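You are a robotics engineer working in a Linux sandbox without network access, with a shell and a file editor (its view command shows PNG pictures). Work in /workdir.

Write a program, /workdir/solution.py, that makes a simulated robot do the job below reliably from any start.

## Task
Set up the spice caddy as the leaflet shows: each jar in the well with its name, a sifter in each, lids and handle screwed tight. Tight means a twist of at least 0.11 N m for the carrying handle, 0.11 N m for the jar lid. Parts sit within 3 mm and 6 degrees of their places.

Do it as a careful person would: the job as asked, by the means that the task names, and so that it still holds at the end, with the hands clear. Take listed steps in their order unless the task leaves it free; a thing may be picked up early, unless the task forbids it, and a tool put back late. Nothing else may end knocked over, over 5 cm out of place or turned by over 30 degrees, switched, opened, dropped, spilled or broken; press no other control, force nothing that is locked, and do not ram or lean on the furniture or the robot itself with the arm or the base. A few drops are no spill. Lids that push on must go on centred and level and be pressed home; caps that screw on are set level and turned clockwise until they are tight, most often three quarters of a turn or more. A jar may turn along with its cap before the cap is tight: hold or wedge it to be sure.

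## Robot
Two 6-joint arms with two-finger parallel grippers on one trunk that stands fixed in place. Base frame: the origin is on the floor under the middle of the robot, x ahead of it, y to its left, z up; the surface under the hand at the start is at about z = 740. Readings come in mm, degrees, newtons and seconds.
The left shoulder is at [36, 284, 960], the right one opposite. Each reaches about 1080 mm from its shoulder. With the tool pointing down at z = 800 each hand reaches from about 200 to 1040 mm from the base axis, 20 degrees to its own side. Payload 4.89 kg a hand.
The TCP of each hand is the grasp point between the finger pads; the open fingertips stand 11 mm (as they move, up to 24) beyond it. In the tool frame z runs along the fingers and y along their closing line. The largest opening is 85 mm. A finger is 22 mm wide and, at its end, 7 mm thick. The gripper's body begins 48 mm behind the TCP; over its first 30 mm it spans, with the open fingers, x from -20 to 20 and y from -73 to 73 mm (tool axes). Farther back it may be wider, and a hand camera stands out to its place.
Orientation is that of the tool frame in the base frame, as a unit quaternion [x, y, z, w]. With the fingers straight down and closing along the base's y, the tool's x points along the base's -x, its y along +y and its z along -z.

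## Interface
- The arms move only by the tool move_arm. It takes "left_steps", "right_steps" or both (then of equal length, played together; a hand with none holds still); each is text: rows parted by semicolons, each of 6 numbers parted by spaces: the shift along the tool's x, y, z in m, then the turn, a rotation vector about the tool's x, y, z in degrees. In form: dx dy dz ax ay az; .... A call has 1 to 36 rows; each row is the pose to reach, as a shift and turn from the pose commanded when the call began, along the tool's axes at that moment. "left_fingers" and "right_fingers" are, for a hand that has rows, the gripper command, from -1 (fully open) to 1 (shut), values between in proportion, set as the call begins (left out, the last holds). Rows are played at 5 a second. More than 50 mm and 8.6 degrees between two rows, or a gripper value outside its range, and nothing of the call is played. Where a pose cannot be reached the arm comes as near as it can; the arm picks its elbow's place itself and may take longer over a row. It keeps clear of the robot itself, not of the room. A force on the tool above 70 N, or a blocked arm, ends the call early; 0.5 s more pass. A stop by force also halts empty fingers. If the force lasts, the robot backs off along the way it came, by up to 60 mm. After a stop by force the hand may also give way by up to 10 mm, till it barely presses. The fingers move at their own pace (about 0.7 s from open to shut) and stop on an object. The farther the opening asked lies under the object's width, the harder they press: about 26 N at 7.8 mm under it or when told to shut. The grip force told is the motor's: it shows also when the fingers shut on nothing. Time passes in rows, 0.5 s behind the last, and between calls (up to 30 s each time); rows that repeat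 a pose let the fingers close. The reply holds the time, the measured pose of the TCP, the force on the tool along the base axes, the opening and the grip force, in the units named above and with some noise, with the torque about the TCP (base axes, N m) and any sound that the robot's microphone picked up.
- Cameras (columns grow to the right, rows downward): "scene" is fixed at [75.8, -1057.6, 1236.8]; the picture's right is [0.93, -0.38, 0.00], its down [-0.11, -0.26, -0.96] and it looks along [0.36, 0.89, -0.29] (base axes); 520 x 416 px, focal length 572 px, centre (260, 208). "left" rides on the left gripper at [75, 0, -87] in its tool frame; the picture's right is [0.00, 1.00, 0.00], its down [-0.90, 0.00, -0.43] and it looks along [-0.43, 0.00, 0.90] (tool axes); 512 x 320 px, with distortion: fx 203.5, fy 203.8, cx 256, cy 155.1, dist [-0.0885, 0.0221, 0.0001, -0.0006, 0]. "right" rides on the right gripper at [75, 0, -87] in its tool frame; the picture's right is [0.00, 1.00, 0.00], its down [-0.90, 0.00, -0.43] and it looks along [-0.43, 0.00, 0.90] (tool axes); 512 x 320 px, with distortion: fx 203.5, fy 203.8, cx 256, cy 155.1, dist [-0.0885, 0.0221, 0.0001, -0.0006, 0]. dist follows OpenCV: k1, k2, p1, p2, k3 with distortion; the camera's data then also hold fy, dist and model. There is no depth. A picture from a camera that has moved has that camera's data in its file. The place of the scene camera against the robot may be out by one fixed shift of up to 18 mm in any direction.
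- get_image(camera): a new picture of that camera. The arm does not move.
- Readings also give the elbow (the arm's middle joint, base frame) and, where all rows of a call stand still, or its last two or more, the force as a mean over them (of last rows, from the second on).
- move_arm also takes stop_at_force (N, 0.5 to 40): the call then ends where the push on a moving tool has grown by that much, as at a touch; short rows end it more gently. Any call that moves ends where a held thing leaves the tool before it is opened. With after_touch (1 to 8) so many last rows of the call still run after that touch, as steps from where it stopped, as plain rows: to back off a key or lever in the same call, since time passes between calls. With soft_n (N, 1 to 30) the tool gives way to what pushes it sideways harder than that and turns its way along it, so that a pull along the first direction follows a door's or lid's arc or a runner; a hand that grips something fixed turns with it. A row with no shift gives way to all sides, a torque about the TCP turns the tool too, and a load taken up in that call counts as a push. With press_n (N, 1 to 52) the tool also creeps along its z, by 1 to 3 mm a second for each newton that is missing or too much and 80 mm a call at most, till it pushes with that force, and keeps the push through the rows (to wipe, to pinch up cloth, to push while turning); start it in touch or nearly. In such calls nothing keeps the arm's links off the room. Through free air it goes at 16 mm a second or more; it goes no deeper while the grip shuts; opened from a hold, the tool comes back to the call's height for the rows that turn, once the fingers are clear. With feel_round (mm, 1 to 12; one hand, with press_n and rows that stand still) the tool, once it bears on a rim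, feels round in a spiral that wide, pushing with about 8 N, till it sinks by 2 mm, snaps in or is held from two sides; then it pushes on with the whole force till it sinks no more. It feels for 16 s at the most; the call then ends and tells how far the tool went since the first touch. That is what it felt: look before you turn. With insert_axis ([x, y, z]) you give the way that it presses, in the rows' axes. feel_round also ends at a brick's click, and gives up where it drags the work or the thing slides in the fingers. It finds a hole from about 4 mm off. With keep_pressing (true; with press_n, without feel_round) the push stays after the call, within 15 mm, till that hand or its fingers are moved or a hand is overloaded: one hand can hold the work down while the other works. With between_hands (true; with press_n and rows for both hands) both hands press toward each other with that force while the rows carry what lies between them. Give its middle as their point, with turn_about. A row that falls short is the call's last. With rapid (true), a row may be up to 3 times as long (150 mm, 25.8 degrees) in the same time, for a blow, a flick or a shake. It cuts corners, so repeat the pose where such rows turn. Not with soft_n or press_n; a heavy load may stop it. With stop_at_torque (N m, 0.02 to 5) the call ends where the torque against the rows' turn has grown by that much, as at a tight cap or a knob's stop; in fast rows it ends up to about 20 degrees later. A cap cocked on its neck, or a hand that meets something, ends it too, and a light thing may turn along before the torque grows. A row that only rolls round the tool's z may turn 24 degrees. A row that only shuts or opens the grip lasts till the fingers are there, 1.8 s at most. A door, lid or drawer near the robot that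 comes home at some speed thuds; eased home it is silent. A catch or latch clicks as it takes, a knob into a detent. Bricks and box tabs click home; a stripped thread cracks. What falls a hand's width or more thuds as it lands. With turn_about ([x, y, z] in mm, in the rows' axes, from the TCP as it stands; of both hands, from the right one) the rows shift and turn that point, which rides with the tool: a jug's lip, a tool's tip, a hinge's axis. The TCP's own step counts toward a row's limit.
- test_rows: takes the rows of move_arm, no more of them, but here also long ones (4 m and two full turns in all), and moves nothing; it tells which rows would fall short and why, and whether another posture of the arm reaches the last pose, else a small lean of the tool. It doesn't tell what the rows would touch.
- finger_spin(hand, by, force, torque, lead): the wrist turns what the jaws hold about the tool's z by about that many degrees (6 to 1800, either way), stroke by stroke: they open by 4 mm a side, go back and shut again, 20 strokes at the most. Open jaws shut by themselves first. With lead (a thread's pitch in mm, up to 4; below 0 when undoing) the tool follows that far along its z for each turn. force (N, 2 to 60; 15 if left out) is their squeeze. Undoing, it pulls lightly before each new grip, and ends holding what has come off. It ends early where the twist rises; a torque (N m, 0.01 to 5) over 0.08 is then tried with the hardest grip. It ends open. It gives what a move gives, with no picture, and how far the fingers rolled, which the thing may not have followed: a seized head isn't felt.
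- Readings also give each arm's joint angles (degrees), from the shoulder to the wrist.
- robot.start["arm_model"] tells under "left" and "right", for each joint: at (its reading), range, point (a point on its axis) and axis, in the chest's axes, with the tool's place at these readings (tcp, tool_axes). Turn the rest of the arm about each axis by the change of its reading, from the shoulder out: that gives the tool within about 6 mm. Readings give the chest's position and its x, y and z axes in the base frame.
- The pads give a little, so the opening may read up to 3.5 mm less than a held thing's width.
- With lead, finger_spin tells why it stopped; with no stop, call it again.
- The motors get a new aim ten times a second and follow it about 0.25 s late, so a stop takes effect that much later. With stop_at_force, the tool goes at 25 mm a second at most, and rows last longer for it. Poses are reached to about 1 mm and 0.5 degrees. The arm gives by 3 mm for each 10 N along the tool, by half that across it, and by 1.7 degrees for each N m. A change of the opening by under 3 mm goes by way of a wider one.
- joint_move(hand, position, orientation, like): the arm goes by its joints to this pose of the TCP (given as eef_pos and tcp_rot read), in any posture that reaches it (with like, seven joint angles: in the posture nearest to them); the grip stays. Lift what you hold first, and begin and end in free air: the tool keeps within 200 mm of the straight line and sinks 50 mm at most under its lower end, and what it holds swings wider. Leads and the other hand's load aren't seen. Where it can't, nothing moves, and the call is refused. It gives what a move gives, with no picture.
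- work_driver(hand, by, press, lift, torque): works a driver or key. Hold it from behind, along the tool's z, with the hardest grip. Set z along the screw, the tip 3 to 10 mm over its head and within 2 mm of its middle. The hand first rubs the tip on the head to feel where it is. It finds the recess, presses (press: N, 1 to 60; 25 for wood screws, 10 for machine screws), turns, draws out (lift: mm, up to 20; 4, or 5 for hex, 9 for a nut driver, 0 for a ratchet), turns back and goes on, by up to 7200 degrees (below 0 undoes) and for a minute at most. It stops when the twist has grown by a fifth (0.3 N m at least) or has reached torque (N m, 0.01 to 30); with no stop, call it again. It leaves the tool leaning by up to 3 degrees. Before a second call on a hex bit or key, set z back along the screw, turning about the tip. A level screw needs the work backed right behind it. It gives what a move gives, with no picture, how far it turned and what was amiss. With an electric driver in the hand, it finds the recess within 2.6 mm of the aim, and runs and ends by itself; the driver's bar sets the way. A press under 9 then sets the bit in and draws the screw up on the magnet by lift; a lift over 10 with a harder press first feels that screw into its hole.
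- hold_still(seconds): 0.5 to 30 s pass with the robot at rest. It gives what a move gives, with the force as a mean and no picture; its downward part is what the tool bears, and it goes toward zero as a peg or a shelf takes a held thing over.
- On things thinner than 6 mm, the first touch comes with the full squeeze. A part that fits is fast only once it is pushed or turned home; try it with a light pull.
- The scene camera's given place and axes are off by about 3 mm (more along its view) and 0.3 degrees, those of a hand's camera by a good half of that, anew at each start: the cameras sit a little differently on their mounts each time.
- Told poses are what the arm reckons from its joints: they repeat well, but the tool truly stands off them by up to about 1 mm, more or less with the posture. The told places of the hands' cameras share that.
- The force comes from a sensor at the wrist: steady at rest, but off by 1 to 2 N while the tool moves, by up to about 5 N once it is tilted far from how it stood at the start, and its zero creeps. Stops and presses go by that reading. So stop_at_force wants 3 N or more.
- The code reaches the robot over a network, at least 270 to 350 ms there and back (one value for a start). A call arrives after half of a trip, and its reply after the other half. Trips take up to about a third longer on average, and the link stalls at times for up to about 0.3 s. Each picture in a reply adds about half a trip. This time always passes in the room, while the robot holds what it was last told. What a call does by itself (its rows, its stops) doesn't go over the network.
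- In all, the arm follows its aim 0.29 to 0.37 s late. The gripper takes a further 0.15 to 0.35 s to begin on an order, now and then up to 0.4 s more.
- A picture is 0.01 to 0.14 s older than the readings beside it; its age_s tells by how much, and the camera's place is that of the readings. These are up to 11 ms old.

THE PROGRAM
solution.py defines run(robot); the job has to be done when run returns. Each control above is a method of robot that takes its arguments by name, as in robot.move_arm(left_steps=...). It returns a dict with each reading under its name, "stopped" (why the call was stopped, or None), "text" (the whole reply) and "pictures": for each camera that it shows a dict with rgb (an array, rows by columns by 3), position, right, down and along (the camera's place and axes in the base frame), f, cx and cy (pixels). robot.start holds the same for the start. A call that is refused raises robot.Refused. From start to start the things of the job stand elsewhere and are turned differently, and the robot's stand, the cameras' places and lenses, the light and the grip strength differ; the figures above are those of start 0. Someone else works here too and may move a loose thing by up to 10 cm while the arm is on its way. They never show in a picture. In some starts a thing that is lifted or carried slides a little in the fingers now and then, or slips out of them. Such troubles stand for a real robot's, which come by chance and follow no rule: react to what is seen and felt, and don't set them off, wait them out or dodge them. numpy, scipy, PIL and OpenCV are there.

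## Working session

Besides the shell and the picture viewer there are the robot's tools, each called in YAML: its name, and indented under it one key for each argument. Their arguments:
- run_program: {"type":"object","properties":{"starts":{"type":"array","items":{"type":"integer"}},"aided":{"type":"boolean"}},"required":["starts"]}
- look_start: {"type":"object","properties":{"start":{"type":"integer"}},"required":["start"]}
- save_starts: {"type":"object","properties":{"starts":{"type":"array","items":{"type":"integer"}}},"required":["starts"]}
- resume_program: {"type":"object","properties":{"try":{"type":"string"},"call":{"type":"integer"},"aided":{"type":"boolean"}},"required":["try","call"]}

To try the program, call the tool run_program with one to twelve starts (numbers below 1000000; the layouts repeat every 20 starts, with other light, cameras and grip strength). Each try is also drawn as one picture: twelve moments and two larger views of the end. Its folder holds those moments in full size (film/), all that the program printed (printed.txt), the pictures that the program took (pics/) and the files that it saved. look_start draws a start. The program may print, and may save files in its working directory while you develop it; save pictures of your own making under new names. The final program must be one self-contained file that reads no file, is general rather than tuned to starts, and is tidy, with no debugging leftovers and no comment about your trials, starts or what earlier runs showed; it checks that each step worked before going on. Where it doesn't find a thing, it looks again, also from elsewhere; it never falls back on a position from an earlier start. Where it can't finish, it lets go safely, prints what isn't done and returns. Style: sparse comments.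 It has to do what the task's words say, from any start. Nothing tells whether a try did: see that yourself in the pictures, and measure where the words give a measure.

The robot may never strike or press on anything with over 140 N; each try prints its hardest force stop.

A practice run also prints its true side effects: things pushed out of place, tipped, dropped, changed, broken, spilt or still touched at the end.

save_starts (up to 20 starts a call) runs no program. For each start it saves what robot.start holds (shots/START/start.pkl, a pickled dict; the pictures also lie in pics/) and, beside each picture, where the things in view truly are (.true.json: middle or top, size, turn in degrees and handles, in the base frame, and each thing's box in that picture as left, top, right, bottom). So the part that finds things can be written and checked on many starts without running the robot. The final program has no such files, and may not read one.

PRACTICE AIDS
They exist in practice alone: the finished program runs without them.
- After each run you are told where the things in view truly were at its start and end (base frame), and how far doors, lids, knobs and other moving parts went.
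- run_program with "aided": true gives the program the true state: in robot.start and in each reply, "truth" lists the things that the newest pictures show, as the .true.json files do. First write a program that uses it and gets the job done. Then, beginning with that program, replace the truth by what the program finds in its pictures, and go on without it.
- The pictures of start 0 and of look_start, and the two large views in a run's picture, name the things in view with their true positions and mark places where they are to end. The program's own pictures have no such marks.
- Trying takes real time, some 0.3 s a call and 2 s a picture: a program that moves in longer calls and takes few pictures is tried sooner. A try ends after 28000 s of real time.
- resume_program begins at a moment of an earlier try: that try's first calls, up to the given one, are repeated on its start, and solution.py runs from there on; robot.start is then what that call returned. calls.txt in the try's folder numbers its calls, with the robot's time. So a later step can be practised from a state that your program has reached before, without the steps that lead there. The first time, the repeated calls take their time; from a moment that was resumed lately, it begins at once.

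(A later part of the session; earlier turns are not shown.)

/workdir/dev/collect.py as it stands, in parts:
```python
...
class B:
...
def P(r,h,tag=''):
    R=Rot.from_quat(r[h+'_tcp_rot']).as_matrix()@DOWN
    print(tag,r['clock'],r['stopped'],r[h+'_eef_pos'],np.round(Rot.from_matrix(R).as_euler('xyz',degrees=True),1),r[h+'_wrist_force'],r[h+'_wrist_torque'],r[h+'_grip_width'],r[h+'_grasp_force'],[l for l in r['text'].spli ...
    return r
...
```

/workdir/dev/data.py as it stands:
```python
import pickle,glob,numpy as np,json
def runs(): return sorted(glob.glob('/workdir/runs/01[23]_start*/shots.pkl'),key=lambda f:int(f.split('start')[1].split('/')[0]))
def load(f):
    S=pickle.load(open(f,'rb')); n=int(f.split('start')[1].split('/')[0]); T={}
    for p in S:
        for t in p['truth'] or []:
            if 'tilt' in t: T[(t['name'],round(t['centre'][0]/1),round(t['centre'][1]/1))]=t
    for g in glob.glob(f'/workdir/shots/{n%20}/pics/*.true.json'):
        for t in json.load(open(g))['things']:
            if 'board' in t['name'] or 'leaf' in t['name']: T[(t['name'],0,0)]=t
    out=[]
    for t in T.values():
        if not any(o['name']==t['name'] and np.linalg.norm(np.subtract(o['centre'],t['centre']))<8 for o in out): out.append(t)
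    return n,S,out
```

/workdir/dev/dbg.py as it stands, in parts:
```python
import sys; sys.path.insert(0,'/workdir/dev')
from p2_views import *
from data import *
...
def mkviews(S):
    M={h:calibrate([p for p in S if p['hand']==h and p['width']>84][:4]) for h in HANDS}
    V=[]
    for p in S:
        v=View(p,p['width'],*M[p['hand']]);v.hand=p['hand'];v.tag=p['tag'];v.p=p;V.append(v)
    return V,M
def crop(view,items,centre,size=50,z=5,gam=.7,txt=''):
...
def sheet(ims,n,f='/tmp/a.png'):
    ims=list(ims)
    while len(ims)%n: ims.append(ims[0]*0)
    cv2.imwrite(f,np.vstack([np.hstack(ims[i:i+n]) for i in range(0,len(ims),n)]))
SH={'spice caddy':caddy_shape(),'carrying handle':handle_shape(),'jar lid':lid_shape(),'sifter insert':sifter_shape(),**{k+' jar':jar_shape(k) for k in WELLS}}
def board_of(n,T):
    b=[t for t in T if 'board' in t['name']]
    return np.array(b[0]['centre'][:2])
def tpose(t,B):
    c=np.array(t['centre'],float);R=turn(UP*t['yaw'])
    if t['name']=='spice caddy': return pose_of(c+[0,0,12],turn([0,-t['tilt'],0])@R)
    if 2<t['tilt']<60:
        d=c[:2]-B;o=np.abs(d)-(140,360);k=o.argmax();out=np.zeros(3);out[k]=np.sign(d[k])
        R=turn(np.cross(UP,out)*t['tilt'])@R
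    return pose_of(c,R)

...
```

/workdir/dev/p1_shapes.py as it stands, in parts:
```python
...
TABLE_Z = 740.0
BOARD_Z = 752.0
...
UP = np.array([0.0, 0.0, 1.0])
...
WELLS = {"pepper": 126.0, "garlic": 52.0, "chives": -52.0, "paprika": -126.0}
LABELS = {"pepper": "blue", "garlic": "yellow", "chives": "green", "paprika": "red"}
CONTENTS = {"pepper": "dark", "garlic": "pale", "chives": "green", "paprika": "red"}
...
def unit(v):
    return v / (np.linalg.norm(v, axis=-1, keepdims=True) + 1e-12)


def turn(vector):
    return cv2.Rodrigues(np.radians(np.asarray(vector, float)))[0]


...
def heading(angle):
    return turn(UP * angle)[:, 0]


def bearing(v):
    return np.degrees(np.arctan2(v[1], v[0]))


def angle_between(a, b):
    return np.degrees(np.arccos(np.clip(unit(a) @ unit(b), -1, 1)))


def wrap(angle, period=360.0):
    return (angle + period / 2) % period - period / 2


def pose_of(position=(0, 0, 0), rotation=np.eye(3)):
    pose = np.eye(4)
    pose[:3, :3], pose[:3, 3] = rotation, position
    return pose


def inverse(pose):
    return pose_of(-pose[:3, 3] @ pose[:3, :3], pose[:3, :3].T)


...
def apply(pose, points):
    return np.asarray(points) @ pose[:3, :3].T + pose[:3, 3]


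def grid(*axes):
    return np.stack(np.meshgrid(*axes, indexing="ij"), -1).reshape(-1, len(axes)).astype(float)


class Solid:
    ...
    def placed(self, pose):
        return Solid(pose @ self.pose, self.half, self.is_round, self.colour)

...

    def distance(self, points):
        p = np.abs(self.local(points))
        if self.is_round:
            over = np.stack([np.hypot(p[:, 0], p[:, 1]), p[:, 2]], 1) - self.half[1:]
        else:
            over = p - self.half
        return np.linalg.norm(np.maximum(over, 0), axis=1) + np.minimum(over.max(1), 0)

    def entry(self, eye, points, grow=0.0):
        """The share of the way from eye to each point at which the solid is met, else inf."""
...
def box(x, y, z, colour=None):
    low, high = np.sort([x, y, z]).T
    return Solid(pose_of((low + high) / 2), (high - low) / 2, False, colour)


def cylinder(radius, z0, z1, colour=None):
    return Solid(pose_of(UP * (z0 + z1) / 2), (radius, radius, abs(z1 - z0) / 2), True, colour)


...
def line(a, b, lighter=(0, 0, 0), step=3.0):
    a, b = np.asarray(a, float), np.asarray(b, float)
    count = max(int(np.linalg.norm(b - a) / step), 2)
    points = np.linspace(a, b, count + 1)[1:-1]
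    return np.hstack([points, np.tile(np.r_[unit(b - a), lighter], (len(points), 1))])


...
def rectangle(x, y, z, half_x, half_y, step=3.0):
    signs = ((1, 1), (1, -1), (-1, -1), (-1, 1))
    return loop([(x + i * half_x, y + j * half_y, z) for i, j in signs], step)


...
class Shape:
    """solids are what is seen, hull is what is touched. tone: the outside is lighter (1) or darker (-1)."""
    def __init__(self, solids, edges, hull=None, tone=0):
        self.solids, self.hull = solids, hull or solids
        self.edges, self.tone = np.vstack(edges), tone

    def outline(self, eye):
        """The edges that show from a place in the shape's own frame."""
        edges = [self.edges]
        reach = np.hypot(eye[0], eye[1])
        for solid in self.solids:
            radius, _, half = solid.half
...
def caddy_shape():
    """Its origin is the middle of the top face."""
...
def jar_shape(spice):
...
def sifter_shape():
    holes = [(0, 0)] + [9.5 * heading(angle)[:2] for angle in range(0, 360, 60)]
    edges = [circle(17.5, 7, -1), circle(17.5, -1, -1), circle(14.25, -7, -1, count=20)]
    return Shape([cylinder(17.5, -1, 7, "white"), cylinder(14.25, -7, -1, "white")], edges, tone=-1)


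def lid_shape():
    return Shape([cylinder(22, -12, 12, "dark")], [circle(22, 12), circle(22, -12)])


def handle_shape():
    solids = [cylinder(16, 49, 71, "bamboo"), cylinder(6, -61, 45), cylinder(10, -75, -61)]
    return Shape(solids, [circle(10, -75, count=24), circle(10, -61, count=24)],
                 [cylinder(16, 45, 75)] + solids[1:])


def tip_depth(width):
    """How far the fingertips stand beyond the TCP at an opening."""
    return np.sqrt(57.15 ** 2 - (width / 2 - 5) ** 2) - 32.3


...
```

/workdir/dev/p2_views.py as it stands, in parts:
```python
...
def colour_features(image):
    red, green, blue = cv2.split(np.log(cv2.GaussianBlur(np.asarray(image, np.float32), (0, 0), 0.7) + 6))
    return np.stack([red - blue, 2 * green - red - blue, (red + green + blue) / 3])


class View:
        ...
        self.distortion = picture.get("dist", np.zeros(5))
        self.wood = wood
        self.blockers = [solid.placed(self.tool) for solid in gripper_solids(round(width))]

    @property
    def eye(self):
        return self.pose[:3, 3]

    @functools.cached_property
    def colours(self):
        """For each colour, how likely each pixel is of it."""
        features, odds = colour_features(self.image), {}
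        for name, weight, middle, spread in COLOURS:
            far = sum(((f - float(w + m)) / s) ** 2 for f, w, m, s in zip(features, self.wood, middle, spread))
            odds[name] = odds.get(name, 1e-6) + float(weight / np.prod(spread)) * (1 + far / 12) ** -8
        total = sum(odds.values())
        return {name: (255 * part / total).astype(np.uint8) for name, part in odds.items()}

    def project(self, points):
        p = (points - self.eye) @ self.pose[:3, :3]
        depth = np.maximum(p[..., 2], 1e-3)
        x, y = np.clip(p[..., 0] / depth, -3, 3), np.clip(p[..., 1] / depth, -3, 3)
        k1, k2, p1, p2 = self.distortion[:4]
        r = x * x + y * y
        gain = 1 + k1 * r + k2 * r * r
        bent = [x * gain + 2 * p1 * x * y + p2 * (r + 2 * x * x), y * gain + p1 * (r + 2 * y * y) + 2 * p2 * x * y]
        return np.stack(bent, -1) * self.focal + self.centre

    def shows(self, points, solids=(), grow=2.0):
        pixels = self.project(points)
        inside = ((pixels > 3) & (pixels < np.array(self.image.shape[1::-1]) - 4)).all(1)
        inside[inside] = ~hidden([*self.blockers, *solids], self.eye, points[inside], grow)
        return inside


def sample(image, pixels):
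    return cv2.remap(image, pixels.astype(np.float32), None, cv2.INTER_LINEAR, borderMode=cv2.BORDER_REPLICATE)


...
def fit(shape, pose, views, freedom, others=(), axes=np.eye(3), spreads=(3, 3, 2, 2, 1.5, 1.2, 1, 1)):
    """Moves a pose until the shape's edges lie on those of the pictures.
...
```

View /tmp/a.png

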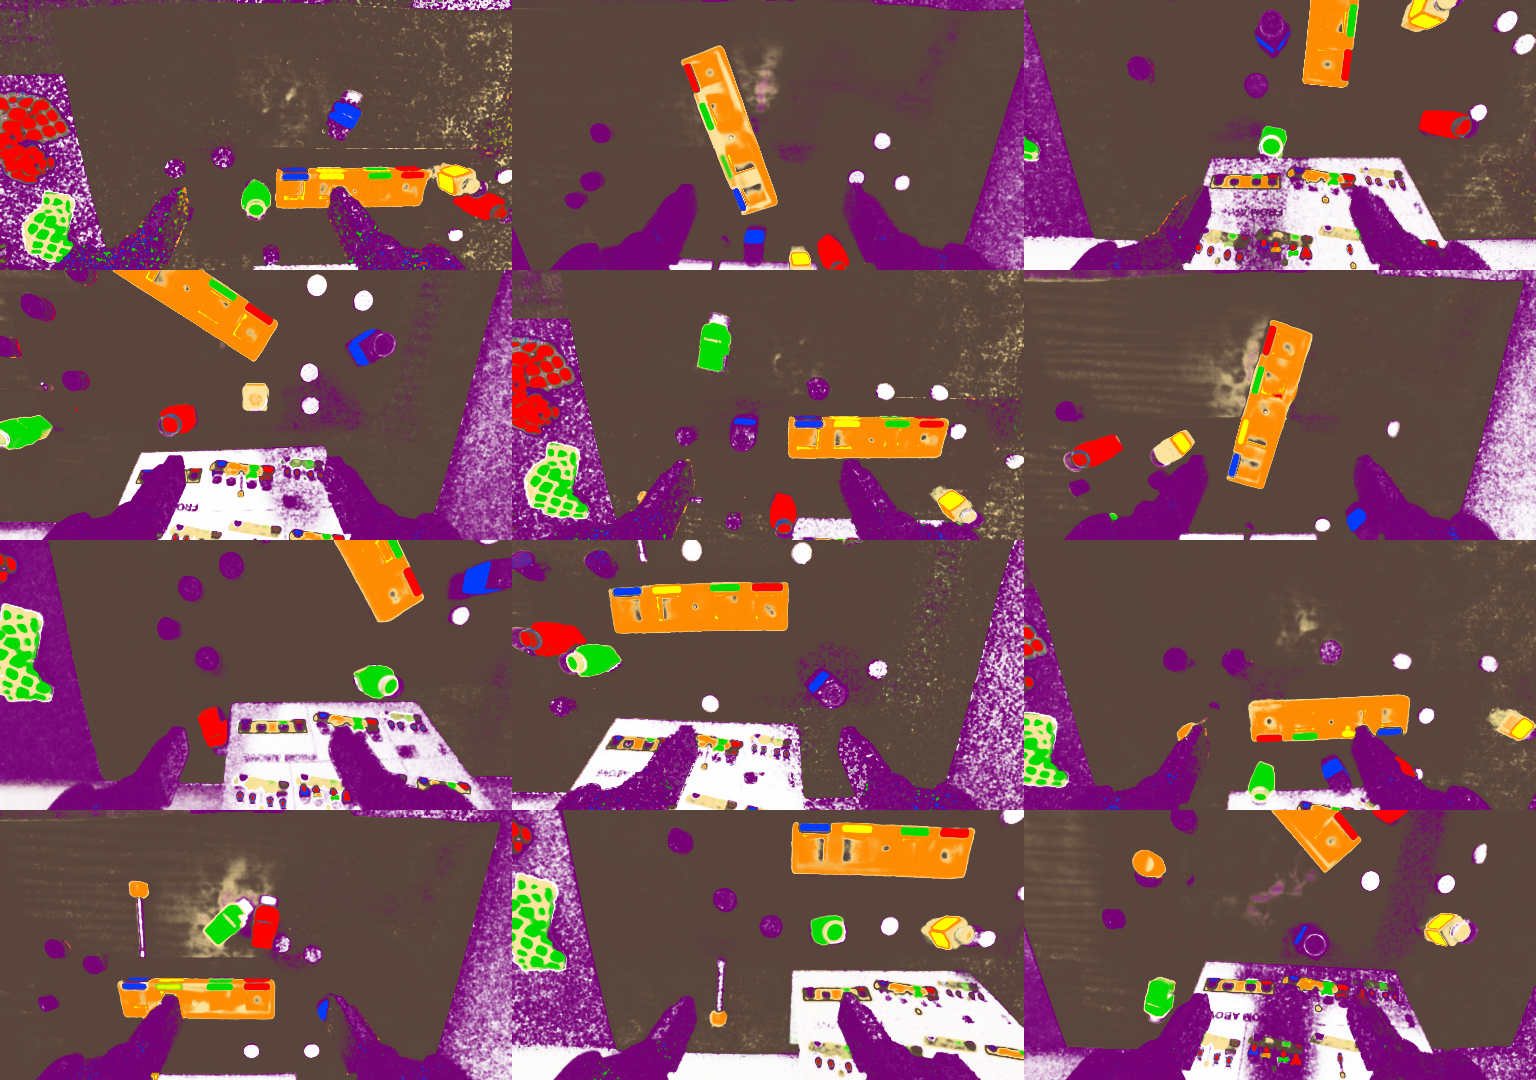

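```bash
cd /workdir/dev; cat > /tmp/t.py <<'E'
import sys; sys.path.insert(0,'/workdir/dev')
from dbg import *
ims=[]
xs=np.arange(200,1250,3.);ys=np.arange(-800,850,3.)
X=grid(xs,ys,[741])
for f in [runs()[i] for i in (0,3,10)]:
    n,S,T=load(f); V,M=mkviews(S);B=board_of(n,T)
    print(n,B,[(t['centre'],t['yaw']) for t in T if 'leaf' in t['name']])
    a=0;w=1e-3;g=0
    for v in V[:8]:
        ok=v.shows(X).reshape(len(xs),-1);px=v.project(X).reshape(len(xs),-1,2)
        wd=sample(v.colours['wood'],px)/255*ok;a=a+wd;w=w+ok
        g=g+wd*(sample(colour_features(v.image)[1],px)-v.wood[1])
    for im in (a/w*255,128+1200*g/(a+.01)):
        im=cv2.cvtColor(np.clip(im,0,255).astype(np.uint8),cv2.COLOR_GRAY2BGR)
        for dx in (-355,395): cv2.line(im,(0,int((B[0]+dx-200)/3)),(600,int((B[0]+dx-200)/3)),(0,0,255))
        for dy in (-600,600): cv2.line(im,(int((B[1]+dy+800)/3),0),(int((B[1]+dy+800)/3),600),(0,0,255))
        ims.append(im)
sheet(ims[::2]+ims[1::2],3)
E
python3 /tmp/t.py
```

```text
21 [685.  75.] [([962.0, 71.0, 873.0], -90.0)]
24 [718. -35.] [([1003.0, 47.0, 873.0], -88.0)]
31 [685.  75.] [([958.0, 132.0, 873.0], -90.0)]
```

View /tmp/a.png

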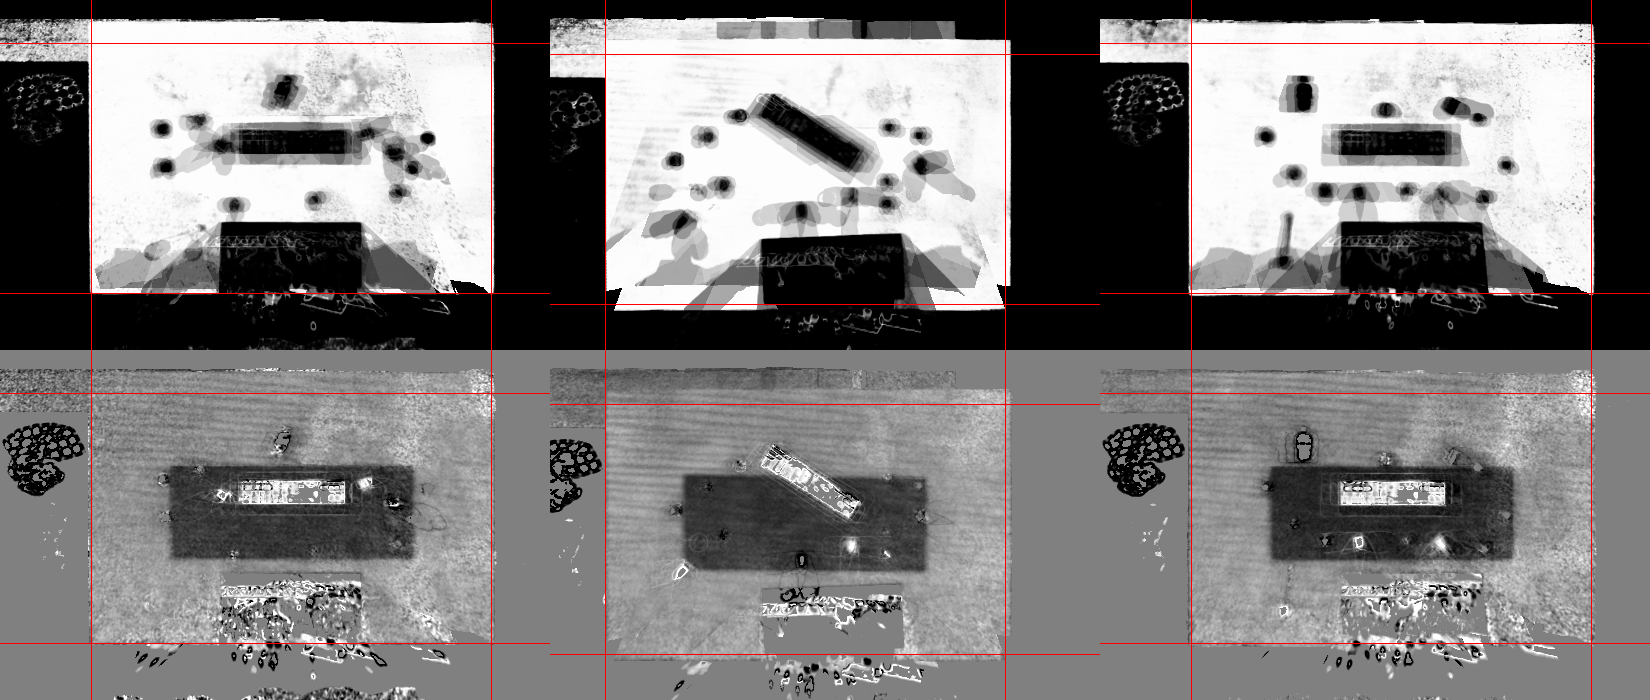

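```bash
cd /workdir/dev; python3 - <<'E'
s=open('p1_shapes.py').read()
s=s.replace('''    def distance(self, points):''','''    def surface(self, step):
        counts = np.ceil(2 * self.half / step).astype(int) + 1
        points = grid(*(np.linspace(-1, 1, count) for count in counts))
        points = points[np.abs(points).max(1) > 0.999]
        if self.is_round:
            points[:, :2] = unit(points[:, :2]) * np.abs(points[:, :2]).max(1, keepdims=True)
        return apply(self.pose, points * self.half)

    def distance(self, points):''')
s=s.replace('''        self.edges, self.tone = np.vstack(edges), tone
''','''        self.edges, self.tone = np.vstack(edges), tone
        self.colours = tuple(sorted({solid.colour for solid in solids if solid.colour}))

    @functools.cached_property
    def skin(self):
        return np.vstack([solid.surface(8) for solid in self.hull])
''')
s=s.replace('''def tip_depth(''','''def board_shape():
    return Shape([box((-140, 140), (-360, 360), (-12, 0))], [rectangle(0, 0, -0.5, 140, 360, 6)])


def tip_depth(''')
s=s.replace('''    holes = [(0, 0)] + [9.5 * heading(angle)[:2] for angle in range(0, 360, 60)]
''','')
open('p1_shapes.py','w').write(s)
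s=open('p2_views.py').read()
s=s.replace('''    def project(self''','''    @functools.cached_property
    def rays(self):
        """The lines of sight of the picture at half its size."""
        rows, columns = self.image.shape[:2]
        pixels = (grid(np.arange(0.5, rows, 2), np.arange(0.5, columns, 2))[:, ::-1] - self.centre) / self.focal
        flat = cv2.undistortPoints(pixels[:, None].copy(), np.eye(3), np.asarray(self.distortion))[:, 0]
        return (unit(np.column_stack([flat, np.ones(len(flat))])) @ self.pose[:3, :3].T).astype(np.float32)

    def cover(self, solids, grow=2.0):
        """The pixels whose lines of sight meet any of the solids."""
        met = np.zeros(len(self.rays), bool)
        for solid in solids:
            way = solid.pose[:3, 3] - self.eye
            clear = way @ way - np.sum((solid.half + grow) ** 2)
            near = ~met & (self.rays @ way.astype(np.float32) > (np.sqrt(clear) if clear > 0 else -np.inf))
            if near.any():
                met[near] = solid.entry(self.eye, self.eye + 3000 * self.rays[near], grow) < 1
        return met.reshape(len(self.image) // 2, -1).repeat(2, 0).repeat(2, 1)

    def project(self''')
s=s.replace('''    return cv2.remap(image, pixels.astype(np.float32), None, cv2.INTER_LINEAR, borderMode=cv2.BORDER_REPLICATE)''','''    return cv2.remap(image, pixels.astype(np.float32), None, cv2.INTER_LINEAR, borderMode=border)''').replace("def sample(image, pixels):","def sample(image, pixels, border=cv2.BORDER_REPLICATE):")
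open('p2_views.py','w').write(s)
E
cat > p3_world.py <<'E'
from p2_views import *  #D


# ---------------------------------------------------------------- finding things

class Problem(Exception):
    """A step did not work."""


class Thing:
    def __init__(self, kind, shape, spice=None):
        self.kind, self.shape, self.spice = kind, shape, spice
        self.name = f"{spice} {kind}" if spice else kind
        self.top = shape.skin[:, 2].max()
        self.radius = max(solid.half[0] for solid in shape.hull)
        self.pose = None
        self.seat = None

    @property
    def centre(self):
        return self.pose[:3, 3]

    @property
    def axis(self):
        return self.pose[:3, 2]

    @property
    def tilt(self):
        return angle_between(self.axis, UP)

    def hull(self):
        return [solid.placed(self.pose) for solid in self.shape.hull]


class Plan:
    """The work area as seen from above, made from several views."""

    CELL = 4.0
    XS, YS = np.arange(150, 1250, CELL), np.arange(-850, 900, CELL)

    @classmethod
    def total(cls, views, layers, height):
        points = grid(cls.XS, cls.YS, [height]).reshape(len(cls.XS), -1, 3)
        return sum(sample(layer, view.project(points), cv2.BORDER_CONSTANT) for view, layer in zip(views, layers))

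    @classmethod
    def match(cls, plan, half_x, half_y, rim, angles):
        """The rectangle that stands out most from its rim: x, y, angle and contrast."""
        reach = np.ceil((np.hypot(half_x, half_y) + rim) / cls.CELL)
        steps = np.arange(-reach, reach + 1) * cls.CELL
        found = []
        for angle in angles:
            over = (np.abs(grid(steps, steps) @ turn(UP * angle)[:2, :2]) - (half_x, half_y)).max(1)
            inner, outer = (over < 0) & (over > -2 * rim), (over > 0) & (over < rim)
            kernel = (inner / inner.sum() - outer / outer.sum()).reshape(len(steps), -1)
            _, contrast, _, (j, i) = cv2.minMaxLoc(cv2.filter2D(plan, -1, kernel, borderType=cv2.BORDER_CONSTANT))
            found.append((cls.XS[i], cls.YS[j], angle, contrast))
        return max(found, key=lambda entry: entry[3])


def layer(value, known):
    return np.dstack([value * known, known]).astype(np.float32)


def mean_of(total, doubt=0.05):
    return total[..., 0] / (total[..., 1] + doubt)


def share(view, colours):
    return sum(view.colours[name].astype(np.float32) for name in colours) / 255


class World:
    def __init__(self):
        self.board = Thing("board", board_shape())
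        self.caddy = Thing("caddy", caddy_shape())
        self.handle = Thing("handle", handle_shape())
        self.jars = [Thing("jar", jar_shape(spice), spice) for spice in WELLS]
        self.sifters = [Thing("sifter", sifter_shape()) for _ in WELLS]
        self.lids = [Thing("lid", lid_shape()) for _ in WELLS]
        self.parts = [*self.jars, self.handle, *self.sifters, *self.lids]
        self.limits, self.walls, self.leaflet = None, [], []

    def known(self, but=()):
        return [thing for thing in (self.caddy, *self.parts) if thing.pose is not None and thing not in but]

    def hulls(self, but=()):
        return [solid for thing in self.known(but) for solid in thing.hull()]

    def past_board(self, points):
        """How far points lie outside the board's outline."""
        return (np.abs(apply(inverse(self.board.pose), points)[..., :2]) - self.board.shape.hull[0].half[:2]).max(-1)

    def ground(self, points):
        return np.where(self.past_board(points) < 0, BOARD_Z, TABLE_Z)

    def set_caddy(self, pose):
        self.caddy.pose = pose
        for part in self.parts:
            if part.seat is not None:
                part.pose = pose @ part.seat

    def find_furniture(self, views):
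        wood = mean_of(Plan.total(views, [layer(share(v, ["wood"]) - 0.5, ~v.cover(v.blockers)) for v in views], TABLE_Z))
        across = np.cumsum(wood[(Plan.XS > 520) & (Plan.XS < 780)].mean(0))
        right, left = Plan.YS[across.argmin()], Plan.YS[across.argmax()]
        sides = np.abs(np.abs(Plan.YS - (left + right) / 2) - 0.35 * (left - right)) < 100
        back = Plan.XS[np.cumsum(wood[:, sides].mean(1) + 0.2 * (wood[:, sides] != 0).mean(1)).argmax()]
        if not 1000 < left - right < 1400:
            raise Problem("the table's edges were not found")
        self.limits = np.array([[back - 800, right], [back, left]])
        self.walls = [box((-500, 2000), (left, 2000), (0, 2000)), box((back, 2000), (-2000, 2000), (0, 2000)),
                      box((-500, 2000), (-2000, right), (0, TABLE_Z)), box((-500, back - 800), (-2000, 2000), (0, TABLE_Z))]
        x, y, angle, contrast = Plan.match(-wood * (Plan.XS < back)[:, None], 95, 210, 16, range(-20, 21))
        self.leaflet = []
        if contrast > 0.3:
            stand = pose_of((x, y, TABLE_Z), turn(UP * angle)) @ pose_of((-95, 0, 0))
            self.leaflet = [box((0, 30), (-212, 212), (0, 308)).placed(stand @ pose_of(rotation=turn((0, 30, 0)))),
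                            box((50, 195), (-212, 212), (0, 90)).placed(stand),
                            box((110, 195), (-212, 212), (0, 200)).placed(stand)]

    def clutter(self, view):
        """The pixels that show neither the table nor anything on it that matters."""
        if not hasattr(view, "clutter"):
            view.clutter = view.cover([*view.blockers, *self.walls]) | view.cover(self.leaflet, 6)
        return view.clutter

    def find_board(self, views):
        layers = [layer(np.clip(v.wood[1] - colour_features(v.image)[1] - 0.02, -0.08, 0.08),
                        share(v, ["wood"]) * ~self.clutter(v)) for v in views]
        x, y, angle, contrast = Plan.match(mean_of(Plan.total(views, layers, BOARD_Z), 0.5), 140, 360, 24, range(-30, 31))
        if contrast < 0.02:
            raise Problem("the board was not found")
        self.board.pose = fit(self.board.shape, pose_of((x, y, BOARD_Z), turn(UP * angle)), views, FLAT)[0]

    def find_caddy(self, views):
        colours = (*self.caddy.shape.colours, "pale")
        plan = mean_of(Plan.total(views, [layer(share(v, colours), ~self.clutter(v)) for v in views], BOARD_Z + 25), 0.3)
        x, y, angle, contrast = Plan.match(plan, 164, 42, 24, range(0, 180, 2))
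        seated = [part for part in self.parts if part.seat is not None]

        def labels_match(pose):
            return sum(sample(view.colours[LABELS[spice]], view.project(apply(pose, grid([place], [-34, -31, -28], [0])))[None],
                              cv2.BORDER_CONSTANT).mean() for view in views for spice, place in WELLS.items())

        rough = max((pose_of((x, y, BOARD_Z + 33), turn(UP * (angle + flip))) for flip in (0, 180)), key=labels_match)
        others = [solid.placed(rough @ part.seat) for part in seated for solid in part.shape.hull]
        starts = [pose_of(rough[:3, 3], turn((0, lean, 0)) @ rough[:3, :3]) for lean in (0, -3)]
        pose, agree, count = max((fit(self.caddy.shape, start, views, (9, 9, 5, 2, 2, 5), others, spreads=WIDE)
                                  for start in starts), key=lambda result: result[1])
        if agree < 0.4 or count < 200:
            return False
        self.set_caddy(pose)
        return True

    def evidence(self, thing, view, colours):
        """Per pixel: the vote for the thing, and the votes for and against it together."""
        alike = set(colours).union(*(LOOKALIKES.get(name, ()) for name in colours))
        others = self.known(but=[thing])
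        confusing = [solid.placed(other.pose) for other in others for solid in other.shape.solids if solid.colour in alike]
        if "dark" in alike:
            confusing += [solid for other in others if other.kind in ("jar", "handle") for solid in other.hull()[1:]]
        matches = share(view, colours)
        votes = matches * ~view.cover(confusing)
        against = (1 - matches) * ~view.cover(self.hulls(but=[thing]), 0)
        return np.dstack([votes, votes + against]) * ~self.clutter(view)[..., None]

    def rests(self, thing, place):
        """The orientations in which a thing may come to rest at a place, in groups."""
        def lying(step, lean=90, roll=0):
            return [turn(UP * angle) @ turn((0, lean, 0)) @ turn(UP * roll) for angle in range(0, 360, step)]

        if thing.kind == "jar":
            return [[turn(UP * angle) for angle in range(first, first + 30, 10)] for first in (0, 30, 60)] + [lying(10)]
        if thing.kind == "handle":
            return [[np.eye(3)], lying(4, 87)]
        groups = [[np.eye(3)]]
        if abs(self.past_board(place) - 8) < thing.radius:
            out = unit(np.array([self.past_board(place + step) - self.past_board(place) for step in np.eye(3)]))
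            groups += [[turn(np.cross(UP, out) * lean)] for lean in (18, 36)]
        return groups

    def settled(self, thing, rotation, places):
        """The places, lowered until the thing touches the ground."""
        skin = thing.shape.skin @ rotation.T
        points = places[:, None] + skin[skin[:, 2] < skin[:, 2].min() + 12][::2]
        return places + UP * (self.ground(points) - points[..., 2]).max(1, keepdims=True)

    def seeds(self, thing, views, layers, near, reach):
        heights = {"jar": (765, 800), "handle": (762, 880), "lid": (760,), "sifter": (756,)}[thing.kind]
        plan = np.max([cv2.GaussianBlur(mean_of(Plan.total(views, layers, z), 0.4), (0, 0), 2.5) for z in heights], 0)
        peaks = np.argwhere((plan == cv2.dilate(plan, np.ones((11, 11)))) & (plan > 0.15))
        peaks = sorted(peaks, key=lambda peak: -plan[tuple(peak)])
        places = [np.array([Plan.XS[i], Plan.YS[j], 0]) for i, j in peaks]
        return [place for place in places if near is None or np.linalg.norm((place - near)[:2]) < reach]

    def search(self, thing, views, near=None, reach=0, tries=2):
        """Poses that may be the thing's, with their scores, the best first."""
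        probes = PROBES[thing.name]
        layers = {colours: [self.evidence(thing, view, colours) for view in views] for colours in probes}
        found = []
        for seed in self.seeds(thing, views, next(iter(layers.values())), near, reach)[:tries]:
            def colour_score(rotation, places):
                return np.mean([mean_of(sum(sample(votes, view.project(places[:, None] + points @ rotation.T),
                                                   cv2.BORDER_CONSTANT).mean(1)
                                            for view, votes in zip(views, layers[colours])), 0.1)
                                for colours, points in probes.items()], 0)

            def best_place(rotation, middle, step):
                places = self.settled(thing, rotation, middle + step * grid(range(-2, 3), range(-2, 3), [0]))
                scores = colour_score(rotation, places)
                return scores.max(), rotation, places[scores.argmax()]

            options = []
            mark = next(iter(probes.values())).mean(0)
            for group in self.rests(thing, seed):
                rough = sorted((best_place(r, seed - r @ mark, thing.radius / 3.5) for r in group), key=lambda o: -o[0])
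                options.append(max((best_place(r, place, 2) for _, r, place in rough[:4]), key=lambda o: o[0]))
            results = []
            for score, rotation, place in options:
                if score > max(option[0] for option in options) - 0.15:
                    pose, agree, count = self.refine(thing, pose_of(place, rotation), views)
                    colour = colour_score(pose[:3, :3], pose[None, :3, 3])[0]
                    results.append((colour * agree * count / (count + 10), pose))
                    if VERBOSE: print('    ', thing.name, place, '%.2f' % score, pose[:3, 3], pose[:3, 2], '%.2f %.2f' % (colour, agree), count)  #D
            found.append(max(results, key=lambda result: result[0]))
        return sorted(found, key=lambda result: -result[0])

    def refine(self, thing, pose, views):
        skin = apply(pose, thing.shape.skin)
        beyond = self.past_board(skin[skin[:, 2] < BOARD_Z + 4]) if skin[:, 2].min() < BOARD_Z + 4 else np.zeros(1)
        leans = beyond.min() < 2 and self.past_board(pose[:3, 3]) > -3
        return fit(thing.shape, pose, views, LEANING if leans else FLAT, self.hulls(but=[thing, self.caddy]) + self.caddy.hull())

    def find_parts(self, views):
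        """Looks for every loose part whose place is not known."""
        for name, group in itertools.groupby(self.parts, key=lambda part: part.name):
            missing = [part for part in group if part.pose is None]
            for score, pose in self.search(missing[0], views, tries=len(missing) + 1) if missing else ():
                if VERBOSE: print('  cand', name, pose[:3, 3], '%.2f' % score)  #D
                LOG.append((name, score, pose))  #D
                apart = all(solid.distance(pose[None, :3, 3])[0] > 3 for solid in self.hulls(but=[self.caddy]))
                if missing and score > 0.2 and apart:
                    missing.pop().pose = pose


def probes(*solids):
    return np.vstack([solid.surface(max(solid.half[0], 10)) for solid in solids])


VERBOSE = False; LOG = []  #D
FLAT = (5, 5, 0.1, 0.02, 0.02, 10)
LEANING = (5, 5, 1, 5, 5, 10)
WIDE = (6, 6, 5, 4, 3, 3, 2, 2, 1.5, 1.2, 1, 1)
LOOKALIKES = {"bamboo": ("pale", "yellow"), "pale": ("bamboo",), "yellow": ("bamboo",), "dark": ("white",), "white": ("dark",)}
# Points within each part, by the colours that a line of sight to them meets. The first set marks the part.
PROBES = {
    "lid": {("dark",): probes(cylinder(21, -11, 11))},
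    "sifter": {("white",): probes(cylinder(16.5, 0, 6.5))},
    "handle": {("bamboo",): probes(cylinder(15, 48, 72)), ("dark", "white"): probes(cylinder(3, -72, 30))},
    **{f"{spice} jar": {(LABELS[spice],): probes(box((-14, 14), (-14, 14), (-15, 5))),
                        tuple({LABELS[spice], CONTENTS[spice]}): probes(box((-19, 19), (-19, 19), (-46, 25)))}
       for spice in WELLS},
}
E
sed -i 's/^from p2_views import \*/from p3_world import *\nimport p3_world/' dbg.py
cat > ev1.py <<'E'
from dbg import *
import time
sel=[int(a) for a in sys.argv[1:] if a.isdigit()];p3_world.VERBOSE='v' in sys.argv
NM={'handle':'carrying handle','lid':'jar lid','sifter':'sifter insert','caddy':'spice caddy'}
for f in runs():
    if sel and int(f.split('start')[1].split('/')[0]) not in sel: continue
    n,S,T=load(f); t0=time.time();V,M=mkviews(S);B=board_of(n,T);LOG.clear()
    w=World();w.find_furniture(V[:8]);w.find_board(V[:8]);ok=w.find_caddy(V[:8]);t1=time.time();w.find_parts(V[:8])
    pickle.dump(w,open(f'/tmp/w{n}.pkl','wb'))
    lf=[t for t in T if 'leaf' in t['name']]
    print(n,'t %.1f %.1f'%(t1-t0,time.time()-t1),(w.limits-B).ravel(),'board',w.board.centre[:2]-B,'leaf',w.leaflet and lf and w.leaflet[0].pose[:3,3]-lf[0]['centre'],ok)
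    for t in T:
        if t['name'] not in SH: continue
        c=[p for p in w.known() if NM.get(p.name,p.name)==t['name']]
        if not c: print('   MISSING',t['name'],t['centre']);continue
        p=min(c,key=lambda p:np.linalg.norm(p.centre-t['centre']));e=p.centre-t['centre']-UP*12*(p.kind=='caddy')
        dy=wrap(bearing(p.pose[:3,0])-t['yaw'],90 if p.kind=='jar' else 360) if p.kind in('jar','caddy') and t['tilt']<10 else 0
        if np.linalg.norm(e)>2.8 or abs(p.tilt-t['tilt'])>6 or abs(dy)>3: print('   ',t['name'],t['centre'],t['tilt'],e,'tilt %.0f dyaw %.1f'%(p.tilt,dy))
    good=[s for nm,s,P in LOG if any(np.linalg.norm(P[:3,3]-t['centre'])<15 and t['name']==NM.get(nm,nm) for t in T)]
    print('    min good %.2f'%min(good),'bad',[(nm,round(float(s),2)) for nm,s,P in LOG if s not in good and s>.05])
E
time python3 ev1.py
```

```text
21 t 4.4 6.7 [-407. -613.  393.  603.] board [-3.18 -0.91] leaf [-9.01 -1.   -7.13] True
   MISSING garlic jar [598.0, 287.0, 802.0]
    sifter insert [614.0, 475.0, 747.0] 0 [ 88.39 -48.47  12.01] tilt 0 dyaw 0.0
   MISSING carrying handle [880.0, -191.0, 815.0]
    min good 0.20 bad [('chives jar', 0.07), ('handle', 0.06), ('sifter', 0.12), ('sifter', 0.07)]
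22 t 4.0 6.3 [-403. -611.  397.  605.] board [-0.75  1.04] leaf [-471.01 -807.     -7.13] True
    sifter insert [530.0, 340.0, 750.0] 13 [-1.03  0.73  2.29] tilt 5 dyaw 0.0
   MISSING garlic jar [805.0, 171.0, 802.0]
    sifter insert [626.0, 406.0, 747.0] 0 [ 0.16 -0.07  3.61] tilt 18 dyaw 0.0
    jar lid [846.0, -255.0, 758.0] 17 [ 2.41  1.56 -2.02] tilt 18 dyaw 0.0
    min good 0.24 bad [('chives jar', 0.11), ('handle', 0.06), ('sifter', 0.15), ('lid', 0.13)]
23 t 3.8 7.0 [-403. -613.  397.  607.] board [0.69 0.89] leaf [-6.01  4.   -7.13] True
   MISSING garlic jar [579.0, 117.0, 802.0]
    sifter insert [616.0, 357.0, 747.0] 0 [ 1.52 -0.89  3.58] tilt 18 dyaw 0.0
   MISSING carrying handle [515.0, -164.0, 815.0]
    min good 0.18 bad [('chives jar', 0.1), ('handle', 0.05)]
24 t 3.9 5.3 [-388. -603.  412.  613.] board [ 0.62 -0.38] leaf [-6.01 -1.17 -7.13] True
    garlic jar [780.0, 99.0, 802.0] 0 [-0.61 -0.67  0.04] tilt 0 dyaw 3.7
   MISSING pepper jar [692.0, 296.0, 802.0]
   MISSING carrying handle [761.0, -351.0, 827.0]
    jar lid [678.0, -419.0, 752.0] 0 [-0.94  1.95  2.02] tilt 2 dyaw 0.0
    min good 0.20 bad [('handle', 0.11), ('lid', 0.24)]
25 t 3.9 5.5 [-405. -613.  395.  607.] board [-1.    2.57] leaf [-9.    1.26 -7.13] True
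    chives jar [394.0, -229.0, 762.0] 90 [15.51 -2.68 -0.01] tilt 90 dyaw 0.0
    sifter insert [485.0, 231.0, 753.0] 37 [-0.83  2.18  0.74] tilt 18 dyaw 0.0
   MISSING garlic jar [729.0, 290.0, 802.0]
    sifter insert [647.0, 473.0, 747.0] 0 [ -79.45 -181.23   11.95] tilt 0 dyaw 0.0
   MISSING carrying handle [740.0, -362.0, 753.0]
    jar lid [481.0, -31.0, 759.0] 22 [ 0.81  1.24 -2.73] tilt 18 dyaw 0.0
    min good 0.33 bad [('chives jar', 0.24), ('paprika jar', 0.07), ('sifter', 0.07)]
26 t 3.9 5.7 [-407. -613.  393.  607.] board [-3.    0.98] leaf [-7.01 -0.09 -7.13] True
   MISSING garlic jar [589.0, -109.0, 802.0]
   MISSING pepper jar [772.0, 281.0, 802.0]
    min good 0.19 bad [('lid', 0.26)]
27 t 3.9 5.2 [-407. -613.  393.  603.] board [-0.87 -0.36] leaf [-8.01  3.   -7.13] True
   MISSING paprika jar [922.0, -220.0, 762.0]
   MISSING garlic jar [636.0, 500.0, 762.0]
    sifter insert [536.0, 307.0, 754.0] 42 [ 2.18 -0.66 -0.53] tilt 33 dyaw 0.0
   MISSING carrying handle [551.0, -110.0, 827.0]
    min good 0.20 bad [('handle', 0.09), ('sifter', 0.15), ('lid', 0.25)]
28 t 3.8 6.3 [-405. -613.  395.  603.] board [ 1.36 -1.66] leaf [-3.01 -2.83 -7.13] True
    spice caddy [675.0, -25.0, 775.0] 0 [ 3.54 -0.01 -0.5 ] tilt 0 dyaw 0.1
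    sifter insert [862.0, -20.0, 759.0] 0 [ 3.39  0.49 -1.21] tilt 2 dyaw 0.0
    pepper jar [821.0, 211.0, 802.0] 0 [2.77 0.65 0.03] tilt 0 dyaw -1.5
    sifter insert [575.0, 165.0, 747.0] 0 [ 3.14  0.25 -1.31] tilt 1 dyaw 0.0
    carrying handle [511.0, -139.0, 753.0] 87 [ 3.32 -4.54  0.65] tilt 87 dyaw 0.0
    jar lid [588.0, -354.0, 762.0] 31 [ 2.6  -1.12 -0.7 ] tilt 29 dyaw 0.0
    jar lid [587.0, -212.0, 761.0] 30 [ 2.81 -1.15 -0.3 ] tilt 28 dyaw 0.0
    min good 0.23 bad [('lid', 0.11)]
29 t 3.7 6.0 [-405. -613.  395.  603.] board [ 3.56 -2.63] leaf [-7.01 -0.17 -7.13] True
    spice caddy [599.0, -29.0, 775.0] 0 [ 2.99 -0.46  0.83] tilt 1 dyaw -0.2
    sifter insert [754.0, 200.0, 759.0] 0 [ 3.23 -0.22 -0.  ] tilt 0 dyaw 0.0
    chives jar [738.0, -170.0, 802.0] 0 [ 2.84 -1.07  0.01] tilt 0 dyaw -1.9
    sifter insert [485.0, 321.0, 753.0] 36 [ 3.31 -0.42  0.47] tilt 35 dyaw 0.0
   MISSING garlic jar [624.0, 411.0, 762.0]
    sifter insert [600.0, 193.0, 759.0] 0 [ 3.19 -0.2  -0.04] tilt 0 dyaw 0.0
    sifter insert [484.0, 121.0, 754.0] 45 [ 3.59  0.17 -0.43] tilt 40 dyaw 0.0
    carrying handle [580.0, -268.0, 827.0] 0 [ 2.7  -0.81  0.02] tilt 0 dyaw 0.0
    jar lid [487.0, -222.0, 761.0] 29 [ 2.7  -0.86 -1.11] tilt 27 dyaw 0.0
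    jar lid [464.0, -31.0, 752.0] 0 [ 2.94 -0.46 -0.01] tilt 0 dyaw 0.0
    jar lid [741.0, -342.0, 764.0] 0 [ 2.94 -0.92 -0.02] tilt 0 dyaw 0.0
    min good 0.15 bad [('lid', 0.21)]
30 t 4.5 6.5 [-403. -613.  397.  607.] board [ 1.13 -1.53] leaf [-4.01  2.83 -7.13] True
   MISSING garlic jar [794.0, -146.0, 802.0]
    sifter insert [513.0, 152.0, 747.0] 0 [ 2.78  0.76 -0.01] tilt 0 dyaw 0.0
    sifter insert [535.0, 218.0, 753.0] 37 [2.94 0.24 0.44] tilt 37 dyaw 0.0
    carrying handle [464.0, -136.0, 753.0] 87 [-12.26   4.49   0.62] tilt 87 dyaw 0.0
    jar lid [521.0, -342.0, 752.0] 0 [ 1.89 -1.44 -1.55] tilt 3 dyaw 0.0
    jar lid [841.0, -353.0, 759.0] 20 [ 1.72 -0.59 -2.35] tilt 19 dyaw 0.0
    min good 0.18 bad [('chives jar', 0.26)]
31 t 4.2 5.7 [-403. -613.  397.  603.] board [3.76 0.45] leaf [-485.01 -878.     -7.13] True
    paprika jar [476.0, -187.0, 762.0] 90 [17.15  0.3   0.08] tilt 92 dyaw 0.0
   MISSING garlic jar [768.0, 214.0, 802.0]
    sifter insert [551.0, 325.0, 759.0] 0 [ 3.3  -0.01  1.62] tilt 18 dyaw 0.0
   MISSING carrying handle [910.0, -238.0, 753.0]
    jar lid [525.0, 52.0, 758.0] 18 [ 2.5   0.14 -1.52] tilt 14 dyaw 0.0
    jar lid [605.0, -296.0, 760.0] 25 [ 2.72 -0.14 -1.05] tilt 24 dyaw 0.0
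    min good 0.24 bad [('paprika jar', 0.24), ('sifter', 0.22)]
32 t 3.9 4.6 [-403. -612.  397.  608.] board [1.69 1.  ] leaf [-476.01 -836.     -7.13] True
   MISSING chives jar [927.0, -173.0, 762.0]
    sifter insert [619.0, 497.0, 753.0] 34 [ 60.69 -66.53   6.02] tilt 0 dyaw 0.0
   MISSING garlic jar [765.0, 412.0, 802.0]
    sifter insert [763.0, 494.0, 754.0] 41 [-83.31 -63.53   5.02] tilt 0 dyaw 0.0
    min good 0.21 bad [('sifter', 0.14), ('sifter', 0.09), ('sifter', 0.06)]
33 t 3.4 6.3 [-405. -593.  395.  623.] board [-2.8 -0.4] leaf [-482.01 -863.     -7.13] True
    spice caddy [486.0, 94.0, 772.0] 4 [-1.78 -1.19  2.05] tilt 4 dyaw -0.5
   MISSING garlic jar [670.0, 229.0, 802.0]
    sifter insert [483.0, 394.0, 754.0] 41 [82.45 31.28  5.02] tilt 0 dyaw 0.0
   MISSING pepper jar [748.0, 353.0, 802.0]
   MISSING carrying handle [599.0, -113.0, 827.0]
    min good 0.20 bad [('paprika jar', 0.17), ('handle', 0.12), ('handle', 0.11), ('sifter', 0.19), ('sifter', 0.16), ('lid', 0.33)]
36 t 3.6 6.3 [-401. -613.  399.  607.] board [0.3  1.25] leaf [-6.01  1.83 -7.13] True
   MISSING garlic jar [701.0, 153.0, 802.0]
   MISSING carrying handle [816.0, -283.0, 815.0]
    min good 0.17 bad [('lid', 0.18)]
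39 t 4.3 5.1 [-403. -613.  397.  607.] board [-2.4  0.7] leaf [-5.01  0.09 -7.13] True
   MISSING garlic jar [779.0, 98.0, 802.0]
   MISSING pepper jar [699.0, 437.0, 762.0]
   MISSING carrying handle [761.0, -248.0, 827.0]
    min good 0.20 bad [('lid', 0.19)]
real	2m28.848s
user	2m26.003s
sys	0m1.259s
```

```bash
cd /workdir/dev; python3 ev1.py 21 v | grep -v "lid\|chives\|paprika" | cut -c1-150 | head -48; cat > /tmp/t.py <<'E'
import sys; sys.path.insert(0,'/workdir/dev')
from dbg import *
n,S,T=load(runs()[0]); V,M=mkviews(S);B=board_of(n,T);ims=[]
for nm in ('garlic jar','carrying handle','sifter insert'):
    t=[t for t in T if t['name']==nm][0];P=tpose(t,B)
    W=sorted([v for v in V if v.shows(P[None,:3,3])[0]],key=lambda v:np.linalg.norm(v.eye-P[:3,3]))
    for v in W[:3]+[v for v in W if v.tag=='survey'][:3]:
        Q,a,m=fit(SH[nm],P,[v],FLAT)
        ims.append(crop(v,[(SH[nm],Q)],P[:3,3],37.5,4,txt='%.2f %d'%(a,m)))
    while len(ims)%6: ims.append(ims[0]*0)
sheet(ims,6)
E
python3 /tmp/t.py
```

```text
     pepper jar [472.    46.29 790.  ] 0.87 [469.74  46.09 790.  ] [ 0. -0.  1.] 0.87 0.20 901
     pepper jar [472.    46.29 790.  ] 0.86 [468.36  48.83 790.  ] [-0.  0.  1.] 0.85 0.24 903
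     pepper jar [472.  44. 790.] 0.89 [466.64  48.94 789.98] [0. 0. 1.] 0.80 0.25 885
     pepper jar [469.3   45.71 762.  ] 0.85 [473.7   44.68 762.05] [-0.92  0.4  -0.  ] 0.82 0.46 891
  cand pepper jar [473.7   44.68 762.05] 0.37
     garlic jar [593.71 284.   802.  ] 0.42 [597.26 286.88 802.  ] [-0.  0.  1.] 0.39 0.52 937
     garlic jar [595.71 284.   802.  ] 0.40 [597.23 286.96 802.  ] [-0. -0.  1.] 0.38 0.52 962
     garlic jar [594. 282. 802.] 0.41 [596.95 287.29 802.01] [-0.  0.  1.] 0.39 0.51 950
     garlic jar [598.7  288.29 774.  ] 0.37 [596.36 285.21 774.  ] [ 0.99 -0.17 -0.  ] 0.32 0.15 1101
  cand garlic jar [597.26 286.88 802.  ] 0.20
     handle [ 592.96 -171.94  765.62] 0.51 [ 592.57 -174.35  765.62] [0.8  0.6  0.05] 0.39 0.16 506
     handle [633.52 340.53 765.62] 0.23 [630.82 342.34 765.62] [-0.67 -0.74  0.05] 0.20 0.19 283
  cand handle [ 592.57 -174.35  765.62] 0.06
  cand handle [630.82 342.34 765.62] 0.04
     sifter [790. 142. 759.] 0.62 [788.7  141.67 759.02] [-0. -0.  1.] 0.62 0.68 401
     sifter [770. 382. 759.] 0.62 [769.32 381.4  759.01] [-0. -0.  1.] 0.62 0.69 307
     sifter [702. 431. 759.] 0.79 [702.39 426.53 759.01] [-0.  0.  1.] 0.69 0.75 192
     sifter [702.   428.   760.64] 0.78 [702.55 426.16 760.64] [0.01 0.31 0.95] 0.79 0.63 208
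     sifter [704.   424.09 766.04] 0.79 [702.82 424.16 766.04] [-0.1   0.58  0.81] 0.81 0.50 218
     sifter [ 587. -308.  747.] 0.38 [ 586.7  -309.94  747.01] [-0. -0.  1.] 0.34 0.35 410
     sifter [ 589.  -307.   750.6] 0.32 [ 586.45 -308.63  750.61] [-0.01 -0.31  0.95] 0.29 0.31 420
     sifter [ 585.   -308.09  753.15] 0.30 [ 586.62 -301.93  753.15] [-0.12 -0.58  0.81] 0.25 0.31 440
     sifter [ 561. -189.  759.] 0.23 [ 558.41 -196.98  759.01] [-0. -0.  1.] 0.21 0.34 371
  cand sifter [702.39 426.53 759.01] 0.49
  cand sifter [788.7  141.67 759.02] 0.41
  cand sifter [769.32 381.4  759.01] 0.41
  cand sifter [ 586.7  -309.94  747.01] 0.12
  cand sifter [ 558.41 -196.98  759.01] 0.07
21 t 3.9 6.0 [-407. -613.  393.  603.] board [-3.18 -0.91] leaf [-9.01 -1.   -7.13] True
   MISSING garlic jar [598.0, 287.0, 802.0]
    sifter insert [614.0, 475.0, 747.0] 0 [ 88.39 -48.47  12.01] tilt 0 dyaw 0.0
   MISSING carrying handle [880.0, -191.0, 815.0]
```

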